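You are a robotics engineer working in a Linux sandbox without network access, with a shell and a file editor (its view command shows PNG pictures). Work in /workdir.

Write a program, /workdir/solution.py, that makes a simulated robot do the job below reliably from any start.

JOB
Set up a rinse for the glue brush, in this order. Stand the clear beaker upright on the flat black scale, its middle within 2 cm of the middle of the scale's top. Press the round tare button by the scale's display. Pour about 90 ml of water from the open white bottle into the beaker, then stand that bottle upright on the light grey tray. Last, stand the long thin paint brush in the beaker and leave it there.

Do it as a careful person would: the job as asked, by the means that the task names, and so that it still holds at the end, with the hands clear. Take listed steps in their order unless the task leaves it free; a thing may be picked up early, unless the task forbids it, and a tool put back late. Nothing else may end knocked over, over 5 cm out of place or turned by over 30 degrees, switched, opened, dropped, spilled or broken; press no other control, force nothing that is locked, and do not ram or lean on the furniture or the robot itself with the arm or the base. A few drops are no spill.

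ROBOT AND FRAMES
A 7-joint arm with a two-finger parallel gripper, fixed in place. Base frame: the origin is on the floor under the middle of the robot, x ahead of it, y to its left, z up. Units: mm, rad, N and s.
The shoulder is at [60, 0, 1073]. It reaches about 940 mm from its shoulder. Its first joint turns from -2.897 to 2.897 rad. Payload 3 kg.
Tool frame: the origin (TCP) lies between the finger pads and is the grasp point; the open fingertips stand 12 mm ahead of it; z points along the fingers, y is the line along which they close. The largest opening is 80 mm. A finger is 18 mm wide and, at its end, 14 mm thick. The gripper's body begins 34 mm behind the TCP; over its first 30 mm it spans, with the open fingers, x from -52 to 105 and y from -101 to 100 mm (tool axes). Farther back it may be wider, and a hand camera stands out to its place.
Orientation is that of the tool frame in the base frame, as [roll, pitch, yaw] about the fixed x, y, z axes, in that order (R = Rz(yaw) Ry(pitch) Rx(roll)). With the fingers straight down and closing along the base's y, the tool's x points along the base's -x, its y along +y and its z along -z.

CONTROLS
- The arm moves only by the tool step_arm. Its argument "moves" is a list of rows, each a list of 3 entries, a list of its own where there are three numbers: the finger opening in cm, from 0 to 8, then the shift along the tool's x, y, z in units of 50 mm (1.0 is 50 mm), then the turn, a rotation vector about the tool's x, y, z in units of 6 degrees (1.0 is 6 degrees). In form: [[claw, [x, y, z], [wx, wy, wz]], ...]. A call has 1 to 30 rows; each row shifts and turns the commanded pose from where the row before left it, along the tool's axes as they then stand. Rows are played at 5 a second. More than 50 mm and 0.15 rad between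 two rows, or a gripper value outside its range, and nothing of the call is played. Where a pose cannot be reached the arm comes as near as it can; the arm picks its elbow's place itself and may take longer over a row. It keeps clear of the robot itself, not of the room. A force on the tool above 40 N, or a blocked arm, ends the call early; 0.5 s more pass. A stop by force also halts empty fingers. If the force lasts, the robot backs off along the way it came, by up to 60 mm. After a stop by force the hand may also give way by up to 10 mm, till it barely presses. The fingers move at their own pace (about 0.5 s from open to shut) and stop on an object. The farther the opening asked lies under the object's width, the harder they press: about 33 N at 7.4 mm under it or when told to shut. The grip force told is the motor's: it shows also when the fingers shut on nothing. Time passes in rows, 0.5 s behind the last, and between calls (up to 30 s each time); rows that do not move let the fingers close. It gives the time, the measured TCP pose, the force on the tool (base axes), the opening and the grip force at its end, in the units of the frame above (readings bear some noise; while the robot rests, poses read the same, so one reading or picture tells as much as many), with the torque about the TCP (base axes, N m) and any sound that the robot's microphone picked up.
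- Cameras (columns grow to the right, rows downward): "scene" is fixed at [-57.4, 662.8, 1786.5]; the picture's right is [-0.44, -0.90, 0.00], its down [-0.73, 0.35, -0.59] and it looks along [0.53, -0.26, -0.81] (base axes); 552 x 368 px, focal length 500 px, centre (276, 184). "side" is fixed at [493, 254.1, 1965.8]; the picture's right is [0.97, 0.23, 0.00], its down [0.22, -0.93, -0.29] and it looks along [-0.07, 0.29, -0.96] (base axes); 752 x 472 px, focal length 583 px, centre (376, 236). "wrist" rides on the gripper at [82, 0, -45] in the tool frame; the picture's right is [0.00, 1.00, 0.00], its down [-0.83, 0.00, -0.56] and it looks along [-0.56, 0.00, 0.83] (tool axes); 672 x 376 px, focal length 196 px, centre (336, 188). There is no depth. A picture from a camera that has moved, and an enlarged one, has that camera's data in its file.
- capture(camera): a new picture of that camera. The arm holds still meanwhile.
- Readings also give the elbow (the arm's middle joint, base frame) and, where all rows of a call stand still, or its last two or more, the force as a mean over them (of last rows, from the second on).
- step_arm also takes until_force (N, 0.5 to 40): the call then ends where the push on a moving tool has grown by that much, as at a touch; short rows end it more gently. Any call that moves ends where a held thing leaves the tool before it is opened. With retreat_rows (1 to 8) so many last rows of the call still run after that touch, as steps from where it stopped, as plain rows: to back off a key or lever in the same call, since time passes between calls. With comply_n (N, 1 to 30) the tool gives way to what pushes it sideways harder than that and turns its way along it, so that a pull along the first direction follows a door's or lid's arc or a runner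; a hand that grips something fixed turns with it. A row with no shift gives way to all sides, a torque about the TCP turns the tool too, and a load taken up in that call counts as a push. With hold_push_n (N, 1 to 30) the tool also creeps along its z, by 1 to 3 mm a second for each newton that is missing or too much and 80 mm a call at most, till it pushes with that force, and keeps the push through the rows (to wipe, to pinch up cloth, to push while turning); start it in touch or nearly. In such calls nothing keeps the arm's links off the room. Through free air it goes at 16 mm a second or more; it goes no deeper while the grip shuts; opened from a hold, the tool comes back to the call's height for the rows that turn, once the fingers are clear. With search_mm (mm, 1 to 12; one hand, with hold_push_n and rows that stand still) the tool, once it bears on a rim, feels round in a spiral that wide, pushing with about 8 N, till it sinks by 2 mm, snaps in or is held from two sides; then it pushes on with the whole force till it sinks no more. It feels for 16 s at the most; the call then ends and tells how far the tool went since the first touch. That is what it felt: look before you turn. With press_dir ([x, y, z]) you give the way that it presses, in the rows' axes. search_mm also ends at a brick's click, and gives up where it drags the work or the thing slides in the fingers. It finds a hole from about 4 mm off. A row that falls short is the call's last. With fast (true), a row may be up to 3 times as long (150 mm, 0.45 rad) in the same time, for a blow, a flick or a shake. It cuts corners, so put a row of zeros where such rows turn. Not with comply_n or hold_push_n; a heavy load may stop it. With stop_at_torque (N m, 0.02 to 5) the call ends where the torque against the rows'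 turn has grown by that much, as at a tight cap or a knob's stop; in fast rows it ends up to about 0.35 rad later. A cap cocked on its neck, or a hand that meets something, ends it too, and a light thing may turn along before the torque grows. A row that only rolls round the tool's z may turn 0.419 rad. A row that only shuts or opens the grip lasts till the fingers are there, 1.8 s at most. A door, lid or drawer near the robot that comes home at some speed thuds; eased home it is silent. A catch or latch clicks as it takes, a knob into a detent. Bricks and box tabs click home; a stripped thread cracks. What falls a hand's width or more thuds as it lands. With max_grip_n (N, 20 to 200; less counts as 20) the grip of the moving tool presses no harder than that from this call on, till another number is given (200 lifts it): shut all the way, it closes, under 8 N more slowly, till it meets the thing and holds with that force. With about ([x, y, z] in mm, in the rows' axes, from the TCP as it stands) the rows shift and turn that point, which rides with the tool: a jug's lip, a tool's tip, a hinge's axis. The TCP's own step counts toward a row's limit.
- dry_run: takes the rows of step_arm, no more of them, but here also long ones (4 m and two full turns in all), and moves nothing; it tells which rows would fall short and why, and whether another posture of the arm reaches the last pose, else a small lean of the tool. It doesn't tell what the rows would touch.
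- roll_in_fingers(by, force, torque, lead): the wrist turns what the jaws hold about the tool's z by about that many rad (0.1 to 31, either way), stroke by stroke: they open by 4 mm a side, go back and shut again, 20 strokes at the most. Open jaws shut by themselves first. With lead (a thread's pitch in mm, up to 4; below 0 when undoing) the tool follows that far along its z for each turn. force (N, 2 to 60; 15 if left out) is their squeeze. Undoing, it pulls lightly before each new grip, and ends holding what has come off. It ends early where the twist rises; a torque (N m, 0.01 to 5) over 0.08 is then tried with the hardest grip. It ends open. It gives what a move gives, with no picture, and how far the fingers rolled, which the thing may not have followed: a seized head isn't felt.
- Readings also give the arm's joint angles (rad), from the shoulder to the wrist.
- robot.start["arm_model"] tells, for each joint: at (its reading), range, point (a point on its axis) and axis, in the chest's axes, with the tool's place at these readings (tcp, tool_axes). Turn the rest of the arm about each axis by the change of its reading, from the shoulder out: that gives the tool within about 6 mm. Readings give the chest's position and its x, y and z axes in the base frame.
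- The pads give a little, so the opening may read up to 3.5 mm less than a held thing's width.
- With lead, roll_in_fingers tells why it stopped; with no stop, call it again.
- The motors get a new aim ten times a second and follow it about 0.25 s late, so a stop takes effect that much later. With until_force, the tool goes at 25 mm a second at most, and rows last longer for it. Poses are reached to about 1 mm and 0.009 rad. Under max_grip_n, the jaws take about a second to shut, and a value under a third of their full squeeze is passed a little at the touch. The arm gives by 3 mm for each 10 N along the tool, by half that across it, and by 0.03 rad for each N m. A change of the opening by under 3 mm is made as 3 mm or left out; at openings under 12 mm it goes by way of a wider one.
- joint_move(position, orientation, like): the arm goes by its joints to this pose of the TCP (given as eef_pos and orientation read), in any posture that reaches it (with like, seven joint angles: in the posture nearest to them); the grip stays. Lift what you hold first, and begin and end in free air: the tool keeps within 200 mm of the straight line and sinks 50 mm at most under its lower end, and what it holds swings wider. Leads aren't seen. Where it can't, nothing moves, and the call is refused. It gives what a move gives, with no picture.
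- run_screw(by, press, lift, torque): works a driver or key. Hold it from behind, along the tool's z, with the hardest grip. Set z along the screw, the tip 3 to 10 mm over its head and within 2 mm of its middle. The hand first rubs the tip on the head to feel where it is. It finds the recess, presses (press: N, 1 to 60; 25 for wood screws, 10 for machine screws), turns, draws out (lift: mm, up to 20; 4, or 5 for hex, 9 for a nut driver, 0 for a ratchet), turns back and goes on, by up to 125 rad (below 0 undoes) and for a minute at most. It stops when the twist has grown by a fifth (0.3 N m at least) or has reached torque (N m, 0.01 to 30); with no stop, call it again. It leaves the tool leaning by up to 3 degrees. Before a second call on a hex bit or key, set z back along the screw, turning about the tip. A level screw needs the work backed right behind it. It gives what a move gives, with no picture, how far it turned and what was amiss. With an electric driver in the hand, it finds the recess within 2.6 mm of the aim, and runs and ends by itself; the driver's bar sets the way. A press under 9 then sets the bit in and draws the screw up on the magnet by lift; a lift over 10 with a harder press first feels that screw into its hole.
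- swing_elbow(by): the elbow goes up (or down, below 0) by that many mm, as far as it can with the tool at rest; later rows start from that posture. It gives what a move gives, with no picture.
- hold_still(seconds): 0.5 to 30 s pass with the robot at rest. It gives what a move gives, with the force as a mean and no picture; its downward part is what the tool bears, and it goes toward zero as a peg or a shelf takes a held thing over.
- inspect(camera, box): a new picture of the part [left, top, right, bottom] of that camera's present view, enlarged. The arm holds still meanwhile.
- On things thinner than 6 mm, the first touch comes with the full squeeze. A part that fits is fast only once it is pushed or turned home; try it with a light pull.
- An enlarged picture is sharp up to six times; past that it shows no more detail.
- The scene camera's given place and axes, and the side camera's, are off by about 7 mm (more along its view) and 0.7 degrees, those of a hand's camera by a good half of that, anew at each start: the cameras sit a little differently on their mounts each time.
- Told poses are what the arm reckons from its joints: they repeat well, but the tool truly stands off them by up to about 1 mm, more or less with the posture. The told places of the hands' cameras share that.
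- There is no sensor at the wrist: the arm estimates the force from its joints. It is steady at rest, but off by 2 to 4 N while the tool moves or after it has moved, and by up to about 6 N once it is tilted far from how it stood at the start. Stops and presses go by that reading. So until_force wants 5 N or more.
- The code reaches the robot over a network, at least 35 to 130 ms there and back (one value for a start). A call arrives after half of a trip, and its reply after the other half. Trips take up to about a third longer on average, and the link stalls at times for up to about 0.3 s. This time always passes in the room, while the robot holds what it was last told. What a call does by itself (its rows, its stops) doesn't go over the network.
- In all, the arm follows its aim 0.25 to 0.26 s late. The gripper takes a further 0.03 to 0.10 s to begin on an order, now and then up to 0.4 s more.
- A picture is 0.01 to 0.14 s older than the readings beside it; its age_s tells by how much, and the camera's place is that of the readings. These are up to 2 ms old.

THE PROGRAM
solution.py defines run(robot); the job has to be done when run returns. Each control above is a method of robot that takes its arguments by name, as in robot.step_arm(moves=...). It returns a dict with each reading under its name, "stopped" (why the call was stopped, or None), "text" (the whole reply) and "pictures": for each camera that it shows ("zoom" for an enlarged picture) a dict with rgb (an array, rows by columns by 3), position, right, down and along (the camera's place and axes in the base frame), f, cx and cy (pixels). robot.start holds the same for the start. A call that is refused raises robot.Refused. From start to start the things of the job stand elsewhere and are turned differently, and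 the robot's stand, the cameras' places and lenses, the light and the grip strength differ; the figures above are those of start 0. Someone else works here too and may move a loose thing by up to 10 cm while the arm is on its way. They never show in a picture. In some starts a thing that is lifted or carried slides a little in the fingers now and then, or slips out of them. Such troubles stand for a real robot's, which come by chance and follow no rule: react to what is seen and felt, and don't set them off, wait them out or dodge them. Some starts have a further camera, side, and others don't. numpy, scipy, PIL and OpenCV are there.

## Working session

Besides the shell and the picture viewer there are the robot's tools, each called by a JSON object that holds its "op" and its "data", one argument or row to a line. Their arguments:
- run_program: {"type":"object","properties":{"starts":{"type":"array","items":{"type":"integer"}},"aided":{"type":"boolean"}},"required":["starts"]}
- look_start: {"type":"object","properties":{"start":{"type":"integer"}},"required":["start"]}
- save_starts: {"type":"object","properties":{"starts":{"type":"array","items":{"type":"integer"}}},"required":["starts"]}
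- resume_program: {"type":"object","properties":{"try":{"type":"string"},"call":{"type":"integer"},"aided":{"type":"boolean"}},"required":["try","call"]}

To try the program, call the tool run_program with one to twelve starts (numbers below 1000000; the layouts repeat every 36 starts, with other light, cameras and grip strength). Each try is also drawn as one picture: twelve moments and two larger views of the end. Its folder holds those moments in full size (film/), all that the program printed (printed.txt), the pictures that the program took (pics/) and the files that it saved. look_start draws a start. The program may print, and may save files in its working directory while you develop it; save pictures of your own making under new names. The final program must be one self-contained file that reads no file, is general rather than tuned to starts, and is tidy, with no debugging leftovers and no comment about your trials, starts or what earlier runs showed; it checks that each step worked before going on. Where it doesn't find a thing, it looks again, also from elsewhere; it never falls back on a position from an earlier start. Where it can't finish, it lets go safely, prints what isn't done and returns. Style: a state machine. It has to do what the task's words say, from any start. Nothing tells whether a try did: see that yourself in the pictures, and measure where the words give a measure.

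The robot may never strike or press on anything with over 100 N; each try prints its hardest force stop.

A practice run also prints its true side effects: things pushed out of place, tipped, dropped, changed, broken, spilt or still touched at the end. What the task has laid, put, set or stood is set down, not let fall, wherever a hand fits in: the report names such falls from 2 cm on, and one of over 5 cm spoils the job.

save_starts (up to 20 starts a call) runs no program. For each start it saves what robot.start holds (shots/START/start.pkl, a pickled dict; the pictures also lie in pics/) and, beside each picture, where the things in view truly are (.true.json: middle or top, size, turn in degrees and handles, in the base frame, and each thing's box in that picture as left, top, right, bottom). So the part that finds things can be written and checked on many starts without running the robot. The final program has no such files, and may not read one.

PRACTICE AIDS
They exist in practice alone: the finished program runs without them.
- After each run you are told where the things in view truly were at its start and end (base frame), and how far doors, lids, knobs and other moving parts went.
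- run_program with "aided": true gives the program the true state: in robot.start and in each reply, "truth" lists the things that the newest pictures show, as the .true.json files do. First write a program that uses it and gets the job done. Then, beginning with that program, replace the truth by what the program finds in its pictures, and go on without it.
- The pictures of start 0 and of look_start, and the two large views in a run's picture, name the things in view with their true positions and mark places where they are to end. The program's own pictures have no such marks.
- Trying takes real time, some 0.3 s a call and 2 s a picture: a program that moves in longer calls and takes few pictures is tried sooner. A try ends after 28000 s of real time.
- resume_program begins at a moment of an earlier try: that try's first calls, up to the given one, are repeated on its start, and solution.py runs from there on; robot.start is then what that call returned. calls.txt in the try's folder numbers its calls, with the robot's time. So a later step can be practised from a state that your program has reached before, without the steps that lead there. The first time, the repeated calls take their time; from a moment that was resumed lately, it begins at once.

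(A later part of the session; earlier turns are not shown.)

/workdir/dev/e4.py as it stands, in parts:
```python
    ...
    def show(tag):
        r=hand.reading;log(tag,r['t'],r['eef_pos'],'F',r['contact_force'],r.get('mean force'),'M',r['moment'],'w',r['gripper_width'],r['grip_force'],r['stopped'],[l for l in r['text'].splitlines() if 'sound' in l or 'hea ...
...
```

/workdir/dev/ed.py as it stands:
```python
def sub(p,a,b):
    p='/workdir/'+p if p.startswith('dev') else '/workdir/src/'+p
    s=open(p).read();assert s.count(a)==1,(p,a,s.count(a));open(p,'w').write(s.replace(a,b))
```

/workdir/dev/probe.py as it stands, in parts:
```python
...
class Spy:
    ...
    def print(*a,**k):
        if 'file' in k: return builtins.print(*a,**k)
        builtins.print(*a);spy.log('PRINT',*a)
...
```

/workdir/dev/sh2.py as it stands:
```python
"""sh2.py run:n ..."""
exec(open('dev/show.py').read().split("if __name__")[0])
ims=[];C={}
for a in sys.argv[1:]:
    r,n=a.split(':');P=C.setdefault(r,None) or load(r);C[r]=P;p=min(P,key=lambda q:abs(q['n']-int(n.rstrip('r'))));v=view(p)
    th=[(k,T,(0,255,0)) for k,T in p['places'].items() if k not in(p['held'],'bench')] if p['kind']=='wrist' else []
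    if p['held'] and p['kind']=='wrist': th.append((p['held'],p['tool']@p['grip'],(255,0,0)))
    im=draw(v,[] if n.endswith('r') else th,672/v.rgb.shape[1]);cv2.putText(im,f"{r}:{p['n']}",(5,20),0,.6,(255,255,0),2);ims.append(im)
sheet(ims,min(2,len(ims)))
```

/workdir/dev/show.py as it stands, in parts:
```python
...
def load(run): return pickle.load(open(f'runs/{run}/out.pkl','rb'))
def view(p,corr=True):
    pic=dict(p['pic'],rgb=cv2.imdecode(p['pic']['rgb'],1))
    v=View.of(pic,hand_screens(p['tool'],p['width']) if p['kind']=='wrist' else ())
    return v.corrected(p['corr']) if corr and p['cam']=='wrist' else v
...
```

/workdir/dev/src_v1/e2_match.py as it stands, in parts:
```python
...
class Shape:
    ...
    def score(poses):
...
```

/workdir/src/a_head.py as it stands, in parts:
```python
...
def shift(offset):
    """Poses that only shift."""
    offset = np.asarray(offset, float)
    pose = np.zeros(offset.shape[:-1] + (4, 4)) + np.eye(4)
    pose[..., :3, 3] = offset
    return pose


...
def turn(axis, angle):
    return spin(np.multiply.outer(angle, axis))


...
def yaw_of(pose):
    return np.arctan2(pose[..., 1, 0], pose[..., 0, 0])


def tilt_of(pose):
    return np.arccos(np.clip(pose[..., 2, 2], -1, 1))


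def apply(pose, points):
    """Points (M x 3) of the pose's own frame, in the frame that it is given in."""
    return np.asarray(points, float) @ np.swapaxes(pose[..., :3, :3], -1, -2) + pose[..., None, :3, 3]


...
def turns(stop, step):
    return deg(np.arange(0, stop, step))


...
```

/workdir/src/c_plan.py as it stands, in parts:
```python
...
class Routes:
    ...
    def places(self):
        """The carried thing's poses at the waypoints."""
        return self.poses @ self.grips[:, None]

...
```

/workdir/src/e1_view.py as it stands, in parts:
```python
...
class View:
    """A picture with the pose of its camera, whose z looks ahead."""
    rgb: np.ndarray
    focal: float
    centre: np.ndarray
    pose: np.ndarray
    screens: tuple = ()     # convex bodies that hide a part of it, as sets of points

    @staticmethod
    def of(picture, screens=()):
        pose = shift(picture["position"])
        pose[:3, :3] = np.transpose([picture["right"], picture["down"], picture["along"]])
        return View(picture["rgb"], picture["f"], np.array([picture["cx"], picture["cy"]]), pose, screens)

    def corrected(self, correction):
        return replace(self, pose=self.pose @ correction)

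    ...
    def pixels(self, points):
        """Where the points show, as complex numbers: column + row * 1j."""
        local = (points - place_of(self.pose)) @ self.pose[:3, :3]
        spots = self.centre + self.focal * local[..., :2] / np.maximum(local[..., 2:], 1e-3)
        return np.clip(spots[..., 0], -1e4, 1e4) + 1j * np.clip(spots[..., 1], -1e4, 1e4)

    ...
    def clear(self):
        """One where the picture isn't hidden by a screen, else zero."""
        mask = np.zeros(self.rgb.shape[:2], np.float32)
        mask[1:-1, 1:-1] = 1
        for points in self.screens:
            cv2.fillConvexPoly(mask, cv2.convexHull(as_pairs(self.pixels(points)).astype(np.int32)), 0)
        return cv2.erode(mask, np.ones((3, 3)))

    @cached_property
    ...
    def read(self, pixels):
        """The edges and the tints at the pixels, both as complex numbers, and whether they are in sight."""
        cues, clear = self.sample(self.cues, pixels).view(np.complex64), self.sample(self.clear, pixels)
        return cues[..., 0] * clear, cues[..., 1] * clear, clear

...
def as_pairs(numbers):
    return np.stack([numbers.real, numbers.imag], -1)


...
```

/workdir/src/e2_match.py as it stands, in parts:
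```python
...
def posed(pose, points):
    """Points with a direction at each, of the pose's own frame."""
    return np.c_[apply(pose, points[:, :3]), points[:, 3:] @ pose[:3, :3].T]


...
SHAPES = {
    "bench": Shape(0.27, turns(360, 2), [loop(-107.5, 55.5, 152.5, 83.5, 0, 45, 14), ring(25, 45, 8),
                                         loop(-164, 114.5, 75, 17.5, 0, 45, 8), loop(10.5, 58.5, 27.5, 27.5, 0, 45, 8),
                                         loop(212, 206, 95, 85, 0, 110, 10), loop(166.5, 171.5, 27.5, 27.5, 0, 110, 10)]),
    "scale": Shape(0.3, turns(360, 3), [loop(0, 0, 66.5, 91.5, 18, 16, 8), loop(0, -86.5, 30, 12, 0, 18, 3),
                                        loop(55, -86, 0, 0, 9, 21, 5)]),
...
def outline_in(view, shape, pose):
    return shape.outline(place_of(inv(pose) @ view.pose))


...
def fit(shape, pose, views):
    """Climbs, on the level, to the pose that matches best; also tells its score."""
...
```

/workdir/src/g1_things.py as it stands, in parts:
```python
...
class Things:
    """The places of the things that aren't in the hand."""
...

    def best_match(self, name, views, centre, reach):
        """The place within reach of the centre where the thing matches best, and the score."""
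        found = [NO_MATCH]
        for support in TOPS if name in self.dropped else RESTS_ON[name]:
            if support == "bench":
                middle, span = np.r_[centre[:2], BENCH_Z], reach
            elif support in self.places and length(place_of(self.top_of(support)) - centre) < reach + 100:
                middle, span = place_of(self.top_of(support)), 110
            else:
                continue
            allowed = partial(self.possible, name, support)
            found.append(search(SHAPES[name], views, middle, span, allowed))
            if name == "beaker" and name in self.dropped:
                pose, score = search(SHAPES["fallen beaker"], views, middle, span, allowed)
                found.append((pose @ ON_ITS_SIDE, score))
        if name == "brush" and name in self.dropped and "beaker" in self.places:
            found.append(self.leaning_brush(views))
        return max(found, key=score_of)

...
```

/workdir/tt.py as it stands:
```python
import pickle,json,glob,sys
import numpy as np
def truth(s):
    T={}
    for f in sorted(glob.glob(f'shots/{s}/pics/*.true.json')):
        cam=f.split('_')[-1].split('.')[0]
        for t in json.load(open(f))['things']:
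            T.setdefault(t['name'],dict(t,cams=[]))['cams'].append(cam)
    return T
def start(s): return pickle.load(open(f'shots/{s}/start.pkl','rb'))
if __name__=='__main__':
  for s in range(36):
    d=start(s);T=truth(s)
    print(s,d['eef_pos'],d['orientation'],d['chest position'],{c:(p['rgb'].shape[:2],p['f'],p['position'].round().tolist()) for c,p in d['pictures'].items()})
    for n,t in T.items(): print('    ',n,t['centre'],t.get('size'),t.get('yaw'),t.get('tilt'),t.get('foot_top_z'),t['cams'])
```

```bash
cd /workdir && for s in 4 1; do echo == $s; cut -c1-175 runs/019_start$s/log.txt | head -64; done; echo == 9; cut -c1-175 runs/019_start9/log.txt | sed -n 10,50p
```

```text
== 4
[0 0s] SABOTAGE BF
[0 0s] STATE survey cpu 0
[9 11s]   find /0.42 bench
[9 11s]   find /0.62 scale
[18 29s]   find /0.49 bench
[18 29s]   find /0.66 scale
[18 29s]   find /0.39 tray
[18 29s]   find /0.51 bottle
[18 29s]   find /0.39 beaker
[18 29s]   find /0.24 brush
[18 29s]   errs beaker [0.1 0.8] scale [0.9 0.1] 0.1 bottle [1.1 1.3] tray [-0.1  0.8] -0.1 brush [-0.6 -1.7] 1.7 corr [-0.8 -0.5 -9.2]
[18 29s] STATE take_beaker cpu 65
[21 62s]   watch  tray 0.46 bottle 0.45 beaker 0.34 | beaker [0.1 0.8]
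[23 64s]   watch  tray 0.46 beaker 0.31/0.31 brush 0.23 | beaker [0.1 0.8]
[25 67s]   watch  tray 0.45 beaker 0.25/0.25 | beaker [0.1 0.8]
[27 71s]   watch  beaker 0.25/0.25 | beaker [0.1 0.8]
[29 72s] STATE place_beaker cpu 74
[31 74s]   watch  tray 0.46 | scale [0.9 0.1] 0.1
[32 76s] TRUE SLIDE beaker [-5.3 -3.4 21.1] total [-5.3 -3.4 21.1] tilt 0 z 938.0 w 14.4
[32 76s] STOP step_arm stopped in row 3: the held thing left the tool; the commanded pose is now the measured one [608.3, 419.0, 990.9] [0.0, -0.9, 0.4] 14.4
[32 76s] PRINT place_beaker: the arm stopped short (stopped in row 3: the held thing left the tool; the commanded pose is now the measured one)
[32 76s] STATE recover cpu 75
[33 81s] TRUE SLIDE beaker [  3.    3.2 -37.3] total [ -2.3  -0.2 -16.2] tilt 0 z 938.0 w 0.0
[33 81s] STOP step_arm stopped in row 21: the force on the tool changed by as much as was asked; the commanded pose now lies on the r [608.8, 419.8, 953.6] [0.6, -2.4, 1.9] 0.
[35 89s] TRUTH MOVED beaker [609.0, 420.0, 938.0] -22.0 -> [608.0, 419.0, 1045.0] -22.0 tilt 0
[36 91s] TRUTH MOVED beaker [608.0, 419.0, 1045.0] -22.0 -> [520.0, 351.0, 1190.0] -22.0 tilt 1
[37 92s] TRUTH MOVED beaker [520.0, 351.0, 1190.0] -22.0 -> [522.0, 348.0, 1192.0] -17.0 tilt 15
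[40 100s] TRUTH MOVED beaker [522.0, 347.0, 1192.0] -17.0 -> [520.0, 351.0, 1190.0] -88.0 tilt 5
[43 104s] TRUTH MOVED beaker [520.0, 351.0, 1191.0] -88.0 -> [517.0, 354.0, 1192.0] -157.0 tilt 15
[45 105s]   locate  bench 0.46 True
[45 105s]   locate  scale 0.66 True
[45 105s]   locate  tray 0.45 True
[45 105s]   locate  bottle 0.54 True
[45 105s]   find /0.22 beaker
[45 105s]   locate  brush 0.23/0.23 True
[45 105s]   errs beaker [211.7   3.8] scale [0.9 0.1] 0.1 bottle [1.1 1.3] tray [-0.1  0.8] -0.1 brush [-0.6 -1.7] 1.7 corr [-0.8 -0.5 -9.2]
[45 105s] STATE take_beaker cpu 82
[46 119s] TRUTH MOVED beaker [517.0, 354.0, 1191.0] -157.0 -> [536.0, 326.0, 1196.0] 4.0 tilt 46
[48 124s]   watch  scale 0.67 bottle 0.55 beaker 0.32 | beaker [191.7  30.8]
[49 127s] TRUTH MOVED beaker [537.0, 327.0, 1195.0] 4.0 -> [724.0, 367.0, 1042.0] 3.0 tilt 46
[50 127s]   watch  scale 0.71 | beaker [ 4.7 -9.2]
[51 131s] TRUTH MOVED beaker [724.0, 367.0, 1042.0] 3.0 -> [725.0, 367.0, 982.0] 4.0 tilt 46
[52 131s]   watch  scale 0.71 | beaker [ 4.7 -9.2]
[53 133s] TRUTH MOVED beaker [724.0, 367.0, 982.0] 4.0 -> [725.0, 367.0, 963.0] 4.0 tilt 47
[53 133s] STOP step_arm stopped in row 7: the force on the tool changed by as much as was asked; the commanded pose now lies on the ro [717.0, 381.0, 977.4] [1.0, 2.1, 1.9] 7.
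[53 133s] PRINT take_beaker: the hand met something on its way to the beaker
[53 133s] STATE recover cpu 86
[54 136s] TRUTH MOVED beaker [725.0, 367.0, 963.0] 4.0 -> [571.0, 276.0, 1195.0] 4.0 tilt 47
[55 137s] TRUTH MOVED beaker [571.0, 276.0, 1195.0] 4.0 -> [588.0, 232.0, 1188.0] -29.0 tilt 16
[58 146s] TRUTH MOVED beaker [589.0, 232.0, 1188.0] -29.0 -> [585.0, 238.0, 1187.0] -100.0 tilt 6
[61 149s] TRUTH MOVED beaker [585.0, 238.0, 1188.0] -100.0 -> [584.0, 244.0, 1188.0] -169.0 tilt 16
[63 150s]   locate  bench 0.37/0.37 True
[63 150s]   locate  scale 0.70 True
[63 150s]   locate  tray 0.42 True
[63 150s]   locate  bottle 0.47 True
[63 150s]   locate  beaker 0.16/0.19 True
[63 150s]   locate  brush 0.20/0.20 True
[63 150s]   errs beaker [144.7 113.8] scale [0.9 0.1] 0.1 bottle [1.1 1.3] tray [-0.1  0.8] -0.1 brush [-0.6 -1.7] 1.7 corr [-0.8 -0.5 -9.2]
[63 150s] STATE take_beaker cpu 98
[64 170s] TRUTH MOVED beaker [584.0, 244.0, 1188.0] -169.0 -> [538.0, 324.0, 1194.0] 5.0 tilt 47
[66 175s]   watch  scale 0.66 bottle 0.56 beaker 0.32 | beaker [189.7  33.8]
[67 178s] TRUTH MOVED beaker [539.0, 324.0, 1193.0] 5.0 -> [726.0, 363.0, 1039.0] 5.0 tilt 46
[68 178s]   watch  scale 0.71 | beaker [ 2.7 -4.2]
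[69 181s] TRUTH MOVED beaker [726.0, 362.0, 1039.0] 5.0 -> [726.0, 362.0, 981.0] 5.0 tilt 46
== 1
[0 0s] SABOTAGE AC
[0 0s] STATE survey cpu 0
[9 11s]   find /0.45 bench
[9 11s]   find /0.71 scale
[18 31s]   find /0.48 bench
[18 31s]   find /0.69 scale
[18 31s]   find /0.43 tray
[18 31s]   find /0.46 bottle
[18 31s]   find /0.34 beaker
[18 31s]   find /0.20 brush
[18 31s]   errs beaker [ 0.6 -0.9] scale [ 0.6 -0.6] 0.1 bottle [-0.2 -0.6] tray [ 0.1 -0.6] 0.6 brush [-1.4  0.1] -0.3 corr [ 2.9 -1.6 -3.2]
[18 31s] STATE take_beaker cpu 66
[21 64s]   watch  scale 0.69 tray 0.53 bottle 0.67 beaker 0.38 | beaker [ 0.6 -0.9]
[23 66s]   watch  scale 0.71 beaker 0.40 | beaker [ 0.6 -0.9]
[25 69s]   watch  scale 0.66 beaker 0.36 | beaker [ 0.6 -0.9]
[27 72s]   watch  scale 0.58 beaker 0.29/0.29 | beaker [ 0.6 -0.9]
[29 74s] STATE place_beaker cpu 73
[31 76s]   FOLLOWED [ 0.4 -0.  -3.6] 3.0deg err [-0.1 -0.7  0.7] tilt 3.0/5
[33 80s] TRUE SLIDE beaker [-55.6  -9.9  72.7] total [-55.6  -9.9  72.7] tilt 88 z 929.0 w 79.6
[35 83s] TRUE SLIDE beaker [-26.8  52.8  38.7] total [-82.4  42.8 111.3] tilt 88 z 929.0 w 79.6
[36 84s] SABOTAGED
[36 84s]   watch  | scale [ 0.6 -0.6] 0.1
[36 84s] PRINT place_beaker: sabotage
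[36 84s] STATE recover cpu 74
[37 85s] TRUE SLIDE beaker [-11.7  22.5  17.1] total [-94.2  65.4 128.4] tilt 88 z 929.0 w 0.0
[49 99s]   locate  bench 0.45 True
[49 99s]   locate  scale 0.68 True
[49 99s]   locate  tray 0.48 True
[49 99s]   locate  bottle 0.59 True
[49 99s]   find /0.27 beaker
[49 99s]   locate  brush 0.10/0.10 True
[49 99s]   errs beaker [  79.  -129.3] scale [ 0.6 -0.6] 0.1 bottle [-0.2 -0.6] tray [ 0.1 -0.6] 0.6 brush [-1.4  0.1] -0.3 corr [ 2.9 -1.6 -3.2]
[49 99s] STATE take_beaker cpu 87
[52 119s]   watch  scale 0.76 bottle 0.67 brush 0.26 beaker 0.35 | beaker [  79.  -129.3]
[54 121s]   watch  scale 0.70 bottle 0.48 beaker 0.19/0.45 | beaker [  79.  -129.3]
[56 128s]   watch  beaker 0.11/0.32 | beaker [  79.  -129.3]
[56 128s] PRINT take_beaker: the beaker isn't where it was
[56 128s] STATE recover cpu 95
[66 142s]   locate  bench 0.29/0.29 True
[66 142s]   locate  scale 0.74 True
[66 142s]   locate  tray 0.40 True
[66 142s]   locate  bottle 0.61 True
[66 142s]   locate  beaker 0.16/0.23 True
[66 142s]   locate  brush 0.20/0.20 True
[66 142s]   errs beaker [  79.  -129.3] scale [ 0.6 -0.6] 0.1 bottle [-0.2 -0.6] tray [-0.7  2.9] 0.0 brush [-1.4  0.1] -0.3 corr [ 2.9 -1.6 -3.2]
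[66 142s] STATE take_beaker cpu 110
[69 162s]   watch  scale 0.70 bottle 0.58 beaker 0.14/0.35 | beaker [  79.  -129.3]
[69 162s] PRINT take_beaker: the beaker isn't where it was
[69 162s] STATE recover cpu 116
[78 179s]   locate  bench 0.29/0.29 True
[78 179s]   locate  scale 0.74 True
[78 179s]   locate  tray 0.40 True
[78 179s]   locate  bottle 0.60 True
[78 179s]   locate  beaker 0.16/0.24 True
[78 179s]   locate  brush 0.19/0.19 True
[78 179s]   errs beaker [  79.  -129.3] scale [ 0.6 -0.6] 0.1 bottle [-0.2 -0.6] tray [-0.7  2.9] 0.0 brush [-1.4  0.1] -0.3 corr [ 2.9 -1.6 -3.2]
[78 179s] STATE take_beaker cpu 126
[81 194s]   watch  scale 0.70 bottle 0.59 beaker 0.14/0.36 | beaker [  79.  -129.3]
[81 194s] PRINT take_beaker: the beaker isn't where it was
[81 194s] STATE recover cpu 133
[90 211s]   locate  bench 0.30/0.30 True
[90 211s]   locate  scale 0.74 True
[90 211s]   locate  tray 0.38 True
[90 211s]   locate  bottle 0.61 True
== 9
[18 30s]   find /0.21 brush
[18 30s]   errs beaker [-0.7  0.1] scale [-0.2  0.6] -0.3 bottle [-0.7  0.4] tray [-1.  -2.4] 0.1 brush [ 0.  -1.9] -1.1 corr [-2.5 -1.6 -6.2]
[18 30s] STATE take_beaker cpu 69
[21 62s]   watch  scale 0.63 tray 0.46 bottle 0.43 beaker 0.39 brush 0.18 | beaker [-0.7  0.1]
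[23 64s]   watch  tray 0.39 beaker 0.24/0.24 | beaker [-0.7  0.1]
[25 68s]   watch  tray 0.48 beaker 0.29/0.29 | beaker [-0.7  0.1]
[27 71s]   watch  beaker 0.24/0.24 | beaker [-0.7  0.1]
[29 73s] STATE place_beaker cpu 80
[33 78s] TRUE SLIDE beaker [18.9 29.4 43.6] total [18.9 29.4 43.6] tilt 0 z 938.0 w 80.0
[35 82s] TRUE SLIDE beaker [-9.2 51.6 47. ] total [ 9.7 81.  90.5] tilt 0 z 938.0 w 80.0
[36 83s] SABOTAGED
[36 83s]   watch  | scale [-0.2  0.6] -0.3
[36 83s] PRINT place_beaker: sabotage
[36 83s] STATE recover cpu 81
[37 84s] TRUE SLIDE beaker [-3.8 22.8 19. ] total [  5.9 103.7 109.5] tilt 0 z 938.0 w 0.0
[49 98s]   locate  bench 0.45 True
[49 98s]   locate  scale 0.66 True
[49 98s]   locate  tray 0.40 True
[49 98s]   locate  bottle 0.47 True
[49 98s]   find /0.30 beaker
[49 98s]   locate  brush 0.15/0.15 True
[49 98s]   errs beaker [-0.4 -0.1] scale [-0.2  0.6] -0.3 bottle [-0.7  0.4] tray [-1.  -2.4] 0.1 brush [ 0.  -1.9] -1.1 corr [-2.5 -1.6 -6.2]
[49 98s] STATE take_beaker cpu 90
[52 114s]   watch  scale 0.69 bottle 0.48 beaker 0.34 | beaker [-0.4 -0.1]
[54 116s]   watch  scale 0.61 bottle 0.44 beaker 0.26/0.26 | beaker [-0.4 -0.1]
[55 123s] TRUTH MOVED beaker [516.0, 395.0, 938.0] -87.0 -> [498.0, 456.0, 938.0] -87.0 tilt 0
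[56 123s]   watch  scale 0.61 beaker 0.06/0.18 | beaker [ 17.6 -61.1]
[56 123s] PRINT take_beaker: the beaker isn't where it was
[56 123s] STATE recover cpu 103
[66 141s]   locate  bench 0.45 True
[66 141s]   locate  scale 0.67 True
[66 141s]   locate  tray 0.40 True
[66 141s]   locate  bottle 0.46 True
[66 141s]   locate  beaker 0.03/0.33 True
[66 141s]   locate  brush 0.13/0.12 True
[66 141s]   errs beaker [-1.4 -0.6] scale [-0.2  0.6] -0.3 bottle [-0.7  0.4] tray [-1.  -2.4] 0.1 brush [ 0.  -1.9] -1.1 corr [-2.5 -1.6 -6.2]
[66 141s] STATE take_beaker cpu 112
[69 160s]   watch  scale 0.66 tray 0.38 bottle 0.50 beaker 0.27 | beaker [-1.4 -0.6]
[71 162s]   watch  scale 0.57 beaker 0.29/0.29 | beaker [-1.4 -0.6]
[73 168s]   watch  scale 0.49 beaker 0.29/0.29 | beaker [-1.4 -0.6]
[75 173s]   watch  beaker 0.31/0.31 | beaker [-1.4 -0.6]
```

View /workdir/runs/019_start4/film.png

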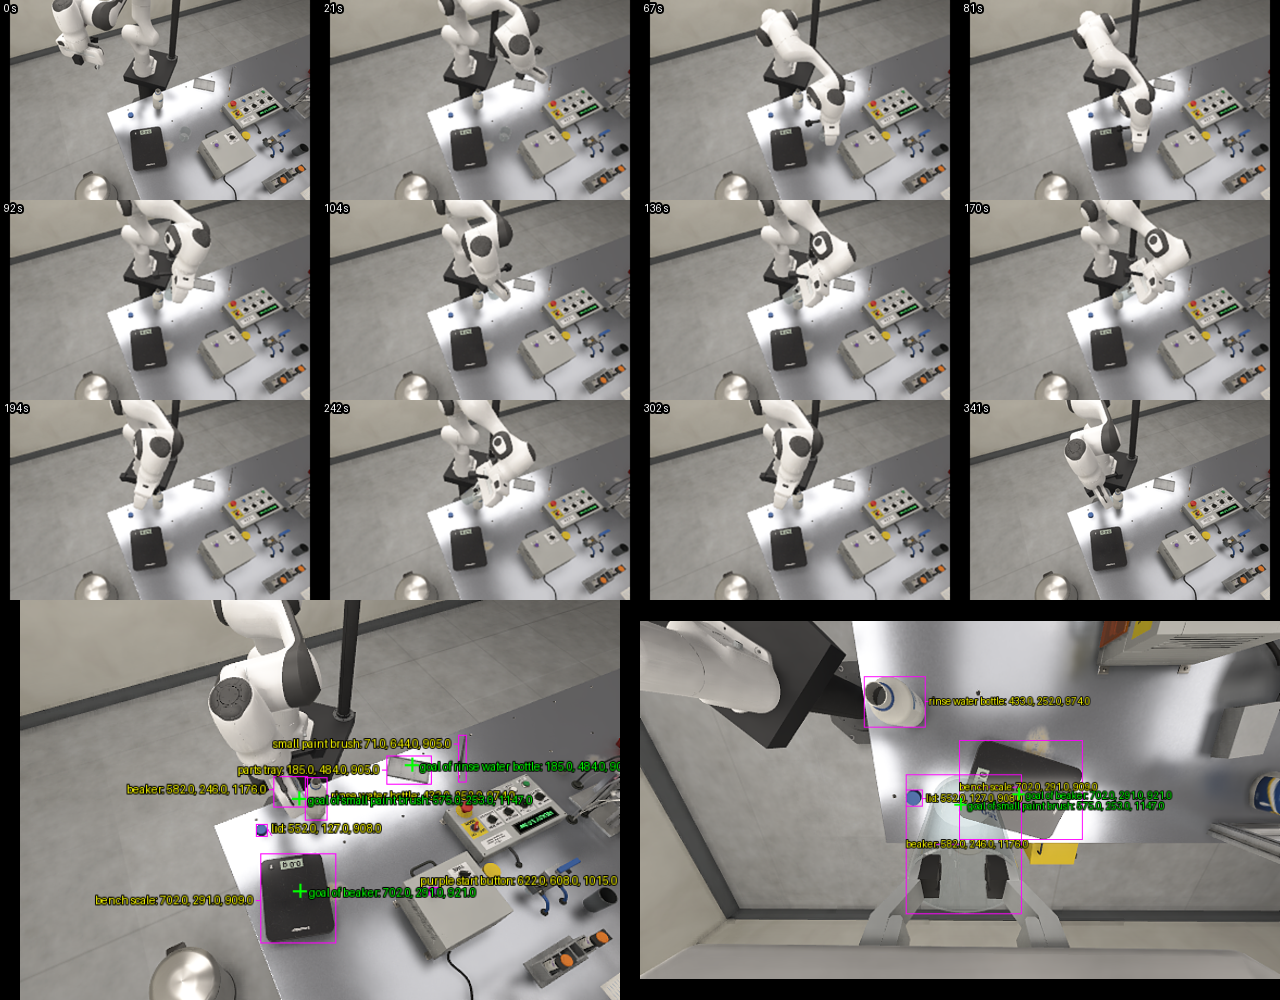

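```bash
cd /workdir && python dev/sh2.py 019_start1:42 019_start1:45 019_start1:49 019_start1:54 019_start1:60 019_start1:63; grep -n -A28 "SABOTAGED" runs/019_start13/log.txt | cut -c1-190; grep -n -B6 -A40 "has slid" runs/019_start13/log.txt | cut -c1-150 | grep -v watch
```

```text
152:[351 398s] SABOTAGED
153-[351 398s]   watch  | beaker [-1.9 -1. ]
154-[351 398s] PRINT place_brush: sabotage
155-[351 398s] STATE recover cpu 152
156-[352 398s] TRUE SLIDE brush [-12.2  -0.2  27.6] total [-89.6   2.9 192.5] tilt 18 z 923.0 w 0.0
157-[363 414s]   locate  bench 0.36/0.36 True
158-[363 414s]   locate  scale 0.63 True
159-[363 414s]   locate  tray 0.31/0.31 True
160-[363 414s]   locate  bottle 0.28/0.11 True
161-[363 414s]   locate  beaker 0.38 True
162-[363 414s]   find /0.24 brush
163-[363 414s]   errs beaker [-1.9 -1. ] scale [ 0.1 -1. ] -0.9 bottle [ 3.4 -6.2] tray [ 0.4 -0.7] -0.1 brush [-0.6 -2.7] -1.6 corr [ 1.9  1.2 -2.9]
164-[363 414s] STATE take_brush cpu 166
165-[363 414s] PRINT take_brush: there is no room for the hand at the brush
166-[363 414s] STATE recover cpu 166
167-[372 439s]   locate  bench 0.35/0.35 True
168-[372 439s]   locate  scale 0.64 True
169-[372 439s]   locate  tray 0.33 True
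170-[372 439s]   locate  bottle 0.08/0.10 False
171-[372 439s]   locate  beaker 0.38 True
172-[372 439s]   locate  brush 0.22/0.22 True
173-[372 439s]   errs beaker [-1.9 -1. ] scale [ 0.1 -1. ] -0.9 bottle [ 3.4 -6.2] tray [ 0.4 -0.7] -0.1 brush [-0.6 -2.7] -1.6 corr [ 1.9  1.2 -2.9]
174-[372 439s] STATE take_brush cpu 181
175-[372 439s] PRINT take_brush: there is no room for the hand at the brush
176-[372 439s] STATE recover cpu 181
177-[381 466s]   locate  bench 0.34/0.34 True
178-[381 466s]   locate  scale 0.64 True
179-[381 466s]   locate  tray 0.33 True
180-[381 466s]   locate  bottle 0.08/0.08 False
63-[134 186s]   grams 0.0 scene 77.5
64-[138 188s]   grams 0.0 scene 80.0
65-[142 190s]   grams 9.1 scene 82.5
66-[146 193s]   grams 25.0 scene 84.5
67-[150 195s]   grams 45.0 scene 86.5
68-[154 198s]   grams 61.7 scene 87.9
69:[155 203s] PRINT pour: the bottle has slid in the fingers
70-[155 203s] STATE recover cpu 107
71-[164 213s] STOP step_arm stopped in row 13: the force on the tool changed by as much as was asked; the commanded pose now lies on the r [594.8, 380
72-[176 228s]   locate  bench 0.38/0.38 True
73-[176 228s]   locate  scale 0.66 True
74-[176 228s]   locate  tray 0.47 True
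75-[176 228s]   locate  bottle 0.45 True
76-[176 228s]   locate  beaker 0.38 True
77-[176 228s]   locate  brush 0.10/0.07 True
78-[176 228s]   errs beaker [-1.9 -1. ] scale [ 0.1 -1. ] -0.9 bottle [-2.  -0.5] tray [ 0.4 -0.7] -0.1 brush [ 0.6 -1.7] -1.7 corr [ 1.9  1.2 -2.9]
79-[176 228s] STATE take_bottle cpu 119
84-[187 258s] STATE pour cpu 127
92-[205 275s]   grams 64.3 scene 80.8
93-[209 277s]   grams 64.3 scene 81.6
94-[213 279s]   grams 64.3 scene 82.4
95-[217 282s]   grams 64.3 scene 83.2
96-[221 284s]   grams 64.3 scene 84.0
97-[225 286s]   grams 64.3 scene 84.8
98-[229 289s]   grams 64.3 scene 85.6
99-[233 291s]   grams 64.4 scene 86.4
100-[237 294s]   grams 65.3 scene 87.2
101-[241 296s]   grams 69.2 scene 88.0
102-[245 298s]   grams 74.5 scene 88.6
103-[249 300s]   grams 80.1 scene 89.1
104-[253 303s]   grams 82.7 scene 89.4
105-[256 304s]   grams 83.3 scene 89.7
106-[259 305s]   grams 85.0 scene 90.0
107-[262 306s]   grams 86.5 scene 90.3
108-[265 308s]   grams 89.7 scene 90.6
109-[268 312s]   grams 91.4 scene 50.0
```

View /workdir/dev/out.png

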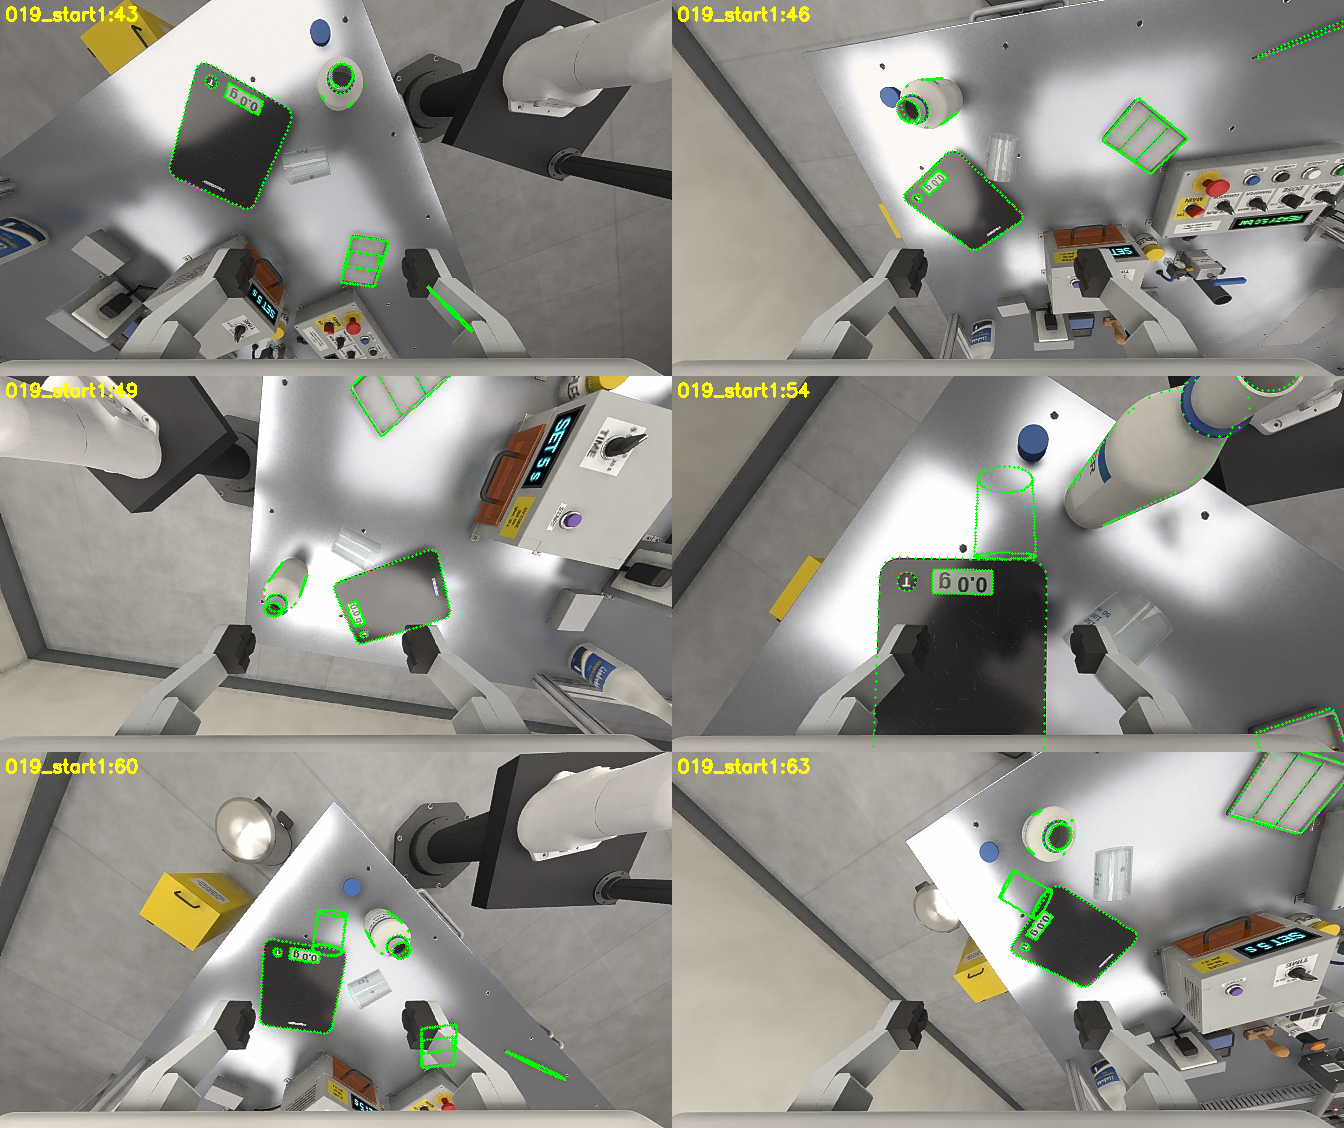

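```bash
cd /workdir && grep -H -B2 "held thing left the tool; the commanded pose is now the measured one \[" runs/*/log.txt | grep -v watch | sed 's/the commanded pose is now the measured one//' | cut -c1-190; echo; grep -h "TRUE SLIDE" runs/01[5-8]*/log.txt | cut -c1-150 | head -50
```

```text
runs/013_start4/log.txt-[30 83s] STATE place_beaker cpu 69
runs/013_start4/log.txt:[31 85s] STOP step_arm stopped in row 6: the held thing left the tool;  [649.6, 362.8, 1022.5] [-0.8, 0.0, -0.3] 0.0
--
runs/015_start1/log.txt-[62 133s] PRINT pour: the arm stopped short (None)
runs/015_start1/log.txt-[62 133s] STATE recover cpu 81
runs/015_start1/log.txt:[63 134s] STOP step_arm stopped in row 2: the held thing left the tool;  [580.7, 390.3, 1057.5] [-1.4, 2.6, -0.1] 0.0
--
runs/016_start21/log.txt-[79 147s] STATE pour cpu 66
runs/016_start21/log.txt:[80 148s] STOP step_arm stopped in row 3: the held thing left the tool;  [285.7, 370.7, 1027.8] [2.6, 1.8, 15.8] 39.4
--
runs/016_start21/log.txt-[242 303s] TRUE SLIDE brush [-88.4  -1.1 106.1] total [-88.4  -1.1 106.1] tilt 5 z 906.0 w 0.0
runs/016_start21/log.txt:[242 303s] STOP step_arm stopped in row 3: the held thing left the tool;  [80.7, 521.8, 1049.7] [-0.4, 1.0, -0.7] 0.0
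--
runs/018_start14/log.txt-[42 100s] TRUE SLIDE beaker [-59.7   9.8  43.6] total [-59.7   9.8  43.6] tilt 0 z 938.0 w 0.0
runs/018_start14/log.txt:[42 100s] STOP step_arm stopped in row 3: the held thing left the tool;  [570.6, 524.2, 1024.6] [-0.5, 0.2, 2.8] 0.0
--
runs/018_start27/log.txt-[91 192s] TRUE SLIDE bottle [-33.6  -0.1  25.5] total [-33.6  -0.1  25.5] tilt 0 z 974.0 w 44.5
runs/018_start27/log.txt:[91 192s] STOP step_arm stopped in row 3: the held thing left the tool;  [520.8, 408.1, 1026.2] [0.1, -1.6, 1.0] 44.5
--
runs/019_start4/log.txt-[32 76s] TRUE SLIDE beaker [-5.3 -3.4 21.1] total [-5.3 -3.4 21.1] tilt 0 z 938.0 w 14.4
runs/019_start4/log.txt:[32 76s] STOP step_arm stopped in row 3: the held thing left the tool;  [608.3, 419.0, 990.9] [0.0, -0.9, 0.4] 14.4

[81 150s] TRUE SLIDE bottle [-2.4  0.1  1. ] total [-2.4  0.1  1. ] tilt 1 z 974.0 w 36.7
[135 211s] TRUE SLIDE bottle [1.4 0.  1.9] total [1.4 0.  1.9] tilt 50 z 1012.0 w 57.8
[242 303s] TRUE SLIDE brush [-88.4  -1.1 106.1] total [-88.4  -1.1 106.1] tilt 5 z 906.0 w 0.0
[243 304s] TRUE SLIDE brush [-14.   -0.5  27.5] total [-102.4   -1.7  133.5] tilt 0 z 905.0 w 0.0
[175 201s] TRUE SLIDE bottle [0.  0.3 2.3] total [0.  0.3 2.3] tilt 1 z 1011.0 w 58.5
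[42 100s] TRUE SLIDE beaker [-59.7   9.8  43.6] total [-59.7   9.8  43.6] tilt 0 z 938.0 w 0.0
[43 101s] TRUE SLIDE beaker [-15.2  -0.2  25.4] total [-74.9   9.7  69. ] tilt 0 z 938.0 w 0.0
[91 192s] TRUE SLIDE bottle [-33.6  -0.1  25.5] total [-33.6  -0.1  25.5] tilt 0 z 974.0 w 44.5
[92 193s] TRUE SLIDE bottle [-1.9  0.1  1.4] total [-35.4  -0.1  27. ] tilt 0 z 974.0 w 41.8
[193 303s] TRUE SLIDE bottle [ 1.2 -0.3  1.9] total [ 1.2 -0.3  1.9] tilt 88 z 1020.0 w 57.6
[158 213s] TRUE SLIDE bottle [1.1 0.1 2.2] total [1.1 0.1 2.2] tilt 2 z 1039.0 w 57.6
[248 298s] TRUE SLIDE brush [3.1 0.1 0.5] total [3.1 0.1 0.5] tilt 66 z 1071.0 w 6.5
[105 194s] TRUE SLIDE bottle [-0.8  0.2  2.1] total [-0.8  0.2  2.1] tilt 70 z 1006.0 w 58.4
```

```bash
cd /workdir && cat dev/t11.py; echo ------; cat dev/t4.py; ls dev
```

```text
exec(open('dev/t4.py').read().split("if __name__")[0])
for s in map(int,sys.argv[1:]):
    st=start(s);P=places(s);pl=Planner(Arm(st),P);q=np.array(st['joint angles'])
    P['beaker']=raised(P['scale'],18);P['bottle']=raised(P['tray'],7);t=time.time()
    try:
        r=plan_pick(pl,q,'brush',brush_grasps,lambda r:lean_in(r,P['beaker']));W=r.places[0];g=inv(r.grips[0])
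        print(s,f"c{r.cost[0]:.1f} g{r.gap[0]:.0f} z{W[4,2,3]-900:.0f} x{g[0,3]:.0f} slant {np.degrees(np.arcsin(g[0,2])):.0f} cam {np.sign(g[0,0])} turn {np.degrees(length(rotation_between(W[4],W[5]))):.0f} {time.time()-t:.0f}s",flush=True)
    except Trouble as e: print(s,e)
------
import sys,time;sys.path.insert(0,'dev');sys.path.insert(0,'.')
exec(''.join(open('src/'+f).read() for f in ['a_head.py','b_things.py','c_plan.py','e1_view.py','e2_match.py','f_ways.py']))
from tt import truth,start
import pickle,os
np.set_printoptions(precision=1,suppress=True,linewidth=200)
NM={'beaker':'beaker','scale':'bench scale','bottle':'rinse water bottle','tray':'parts tray','brush':'small paint brush'}
BENCH=pickle.load(open('dev/bench.pkl','rb'))
def places(s):
    s%=36;T=truth(s);P={k:shift([*T[n]['centre'][:2],900])@turn(Z,deg(T[n]['yaw'])) for k,n in NM.items()}
    P['bench']=np.array(BENCH[s]);return P
if __name__=='__main__':
  for s in map(int,sys.argv[1:]) if len(sys.argv)>1 else range(36):
    st=start(s);P=places(s);pl=Planner(Arm(st),P);q=np.array(st['joint angles']);out=[]
    spot=raised(P['scale'],18);tray=raised(P['tray'],7)
    def bot(r):
        r=pour_from(r,P['scale'],P['beaker'])
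        return set_on(r[np.argsort(r.cost)[:8]],'bottle',tray)
    for name,gs,on,dest in [('beaker',beaker_grasps,lambda r:set_on(r,'beaker',spot),spot),('bottle',bottle_grasps,bot,tray),('brush',brush_grasps,lambda r:lean_in(r,P['beaker']),None)]:
        t=time.time()
        try:
            r=plan_pick(pl,q,name,gs,on);W=r.places[0]
            x=f" z2 {W[8,2,3]-900:.0f} disp {np.degrees(np.arccos(np.sin(yaw_of(W[6])-yaw_of(P['scale'])))):.0f}" if name=='bottle' else ''
            out.append(f"{name[:3]} c{r.cost[0]:.1f} g{r.gap[0]:.0f} z{W[4,2,3]-900:.0f}{x} {time.time()-t:.0f}s");q=r.first[0]
        except Trouble as e: out.append(f'{name} FAIL {e}')
        if dest is not None: P[name]=dest
    print(s,' | '.join(out),flush=True)
arm.py
b1.py
b2.py
b3.py
b4.py
b5.py
b6.py
base.py
bench.pkl
cal1.py
e1.py
e2.py
e3.py
e4.py
e5.py
e6.py
ed.py
h1.py
h2.py
mk.sh
mk4.py
mont.py
o1.py
o2.py
o3.py
out.png
p0.txt
p1.txt
probe.py
sab.py
sabmk.py
sh2.py
show.py
src_v1
t1.py
t10.py
t11.py
t12.py
t13.py
t2.py
t3.py
t4.py
t5.py
t6.py
t7.py
t8.py
t9.py
tmp.py
v1.py
v10.py
v11.py
v12.py
v13.py
v14.py
v15.py
v16.py
v17.py
v17_016_start1.pkl
v17_018_start0.pkl
v18.py
v2.py
v3.py
v8.py
v9.py
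vv.py
```

```bash
cd /workdir && cat > /tmp/e2.py <<'E'
exec(open('dev/ed.py').read())
sub('e1_view.py','''    screens: tuple = ()     # convex bodies that hide a part of it, as sets of points
''','''    screens: tuple = ()     # convex bodies that hide a part of it, as sets of points
    claimed: tuple = ()     # edges that belong to known things, as sets of points with their tangents
''')
sub('e1_view.py','''        """One where the picture isn't hidden by a screen, else zero."""
''','''        """One where the picture is neither hidden nor claimed, else zero."""
''')
sub('e1_view.py','''        return cv2.erode(mask, np.ones((3, 3)))
''','''        for edges in self.claimed:
            dashes = self.pixels(edges[:, None, :3] + edges[:, None, 3:] * [[-5], [5]])
            cv2.polylines(mask, list(as_pairs(dashes).astype(np.int32)), False, 0, 2)
        return cv2.erode(mask, np.ones((3, 3)))
''')
sub('g1_things.py','''    def best_match(self, name, views, centre, reach):
        """The place within reach of the centre where the thing matches best, and the score."""
''','''    def unexplained(self, name, view):
        """The view without the edges of the other things."""
        return replace(view, claimed=tuple(posed(pose, outline_in(view, SHAPES[other], pose))
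                                           for other, pose in self.places.items() if other != name))

    def best_match(self, name, views, centre, reach):
        """The place within reach of the centre where the thing matches best, and the score."""
        views = [self.unexplained(name, view) for view in views]
''')
E
python /tmp/e2.py; cat > dev/v19.py <<'E'
"""recover views: search for a dropped thing"""
exec(open('dev/show.py').read())
run,name=sys.argv[1:3];P=[p for p in load(run) if p['kind']=='wrist' and p['state']=='recover' and not p['held']]
for i in range(0,len(P)-2,3):
    ps=P[i:i+3];views=[view(p) for p in ps];th=Things();th.places={k:v for k,v in ps[0]['places'].items() if k!=name};th.dropped.add(name)
    T=ps[0]['T'][name];t=time.time();pose,s=th.best_match(name,views,np.r_[T['centre'][:2],900]+[40,-30,0],250)
    c=apply(pose,[[0,0,37.5 if name=='beaker' else 5]])[0]
    line=f"{ps[0]['n']} score {s:.2f} err {c-T['centre']} tilt {np.degrees(tilt_of(pose)):.0f} axis {np.degrees(np.arctan2(pose[1,2],pose[0,2])):.0f} true yaw {T['yaw']} tilt {T['tilt']} {time.time()-t:.1f}s"
    if name=='beaker':
        vs=[th.unexplained(name,v) for v in views];sh=SHAPES['fallen beaker']
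        f=[fit(sh,shift([*T['centre'][:2],900])@turn(Z,a),vs) for a in turns(360,6)];b=max(f,key=score_of)
        line+=f" | at truth {b[1]:.2f} yaw {np.degrees(yaw_of(b[0])):.0f}, reversed {fit(sh,b[0]@turn(Z,np.pi),vs)[1]:.2f}"
    print(line,flush=True)
E
python dev/v19.py 019_start1 beaker; python dev/v19.py 018_start14 beaker;  python dev/v19.py 019_start13 brush | head -3
```

```text
43 score 0.25 err [-0.3 -1.  -0.2] tilt 88 axis 28 true yaw -53.0 tilt 88 9.8s | at truth 0.25 yaw 28, reversed 0.15
60 score 0.36 err [ 0.2 -0.  -0.2] tilt 88 axis 29 true yaw -53.0 tilt 88 8.0s | at truth 0.36 yaw 29, reversed 0.24
72 score 0.36 err [-0.  -0.3 -0.2] tilt 88 axis 29 true yaw -53.0 tilt 88 10.2s | at truth 0.36 yaw 29, reversed 0.25
84 score 0.35 err [ 0.2 -0.3 -0.2] tilt 88 axis 29 true yaw -53.0 tilt 88 9.8s | at truth 0.35 yaw 29, reversed 0.25
96 score 0.34 err [-0.  -0.3 -0.2] tilt 88 axis 29 true yaw -53.0 tilt 88 5.8s | at truth 0.34 yaw 29, reversed 0.25
117 score 0.35 err [-0.  -0.8 -0.2] tilt 88 axis 29 true yaw -53.0 tilt 88 7.9s | at truth 0.35 yaw 29, reversed 0.25
138 score 0.35 err [ 0.2 -0.3 -0.2] tilt 88 axis 29 true yaw -53.0 tilt 88 11.5s | at truth 0.35 yaw 29, reversed 0.25
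49 score 0.33 err [-0.8  0.2 -0.5] tilt 0 axis 0 true yaw -42.0 tilt 0 12.0s | at truth 0.10 yaw 43, reversed 0.06
68 score 0.30 err [ 0.   0.8 -0.5] tilt 0 axis 0 true yaw -42.0 tilt 0 7.5s | at truth 0.09 yaw 13, reversed 0.08
87 score 0.30 err [ 0.2  1.  -0.5] tilt 0 axis 0 true yaw -42.0 tilt 0 12.1s | at truth 0.09 yaw 14, reversed 0.08
106 score 0.29 err [ 0.2  1.  -0.5] tilt 0 axis 0 true yaw -42.0 tilt 0 12.8s | at truth 0.09 yaw 18, reversed 0.09
125 score 0.30 err [ 0.   0.8 -0.5] tilt 0 axis 0 true yaw -42.0 tilt 0 11.1s | at truth 0.09 yaw 10, reversed 0.07
144 score 0.28 err [ 0.2  1.2 -0.5] tilt 0 axis 0 true yaw -42.0 tilt 0 7.0s | at truth 0.09 yaw 12, reversed 0.07
163 score 0.31 err [ 0.   1.  -0.5] tilt 0 axis 0 true yaw -42.0 tilt 0 5.0s | at truth 0.09 yaw 12, reversed 0.07
170 score 0.10 err [-167.2   57.5    0. ] tilt 0 axis 0 true yaw -145.0 tilt 0 10.6s
357 score 0.25 err [-1.9 -2.   0. ] tilt 0 axis 0 true yaw 123.0 tilt 18 7.7s
366 score 0.24 err [-1.4 -2.2  0. ] tilt 0 axis 0 true yaw 123.0 tilt 18 6.4sTraceback (most recent call last):
  File "/workdir/dev/v19.py", line 13, in <module>
    print(line,flush=True)
    ~~~~~^^^^^^^^^^^^^^^^^
BrokenPipeError: [Errno 32] Broken pipe
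Exception ignored on flushing sys.stdout:
BrokenPipeError: [Errno 32] Broken pipe
```

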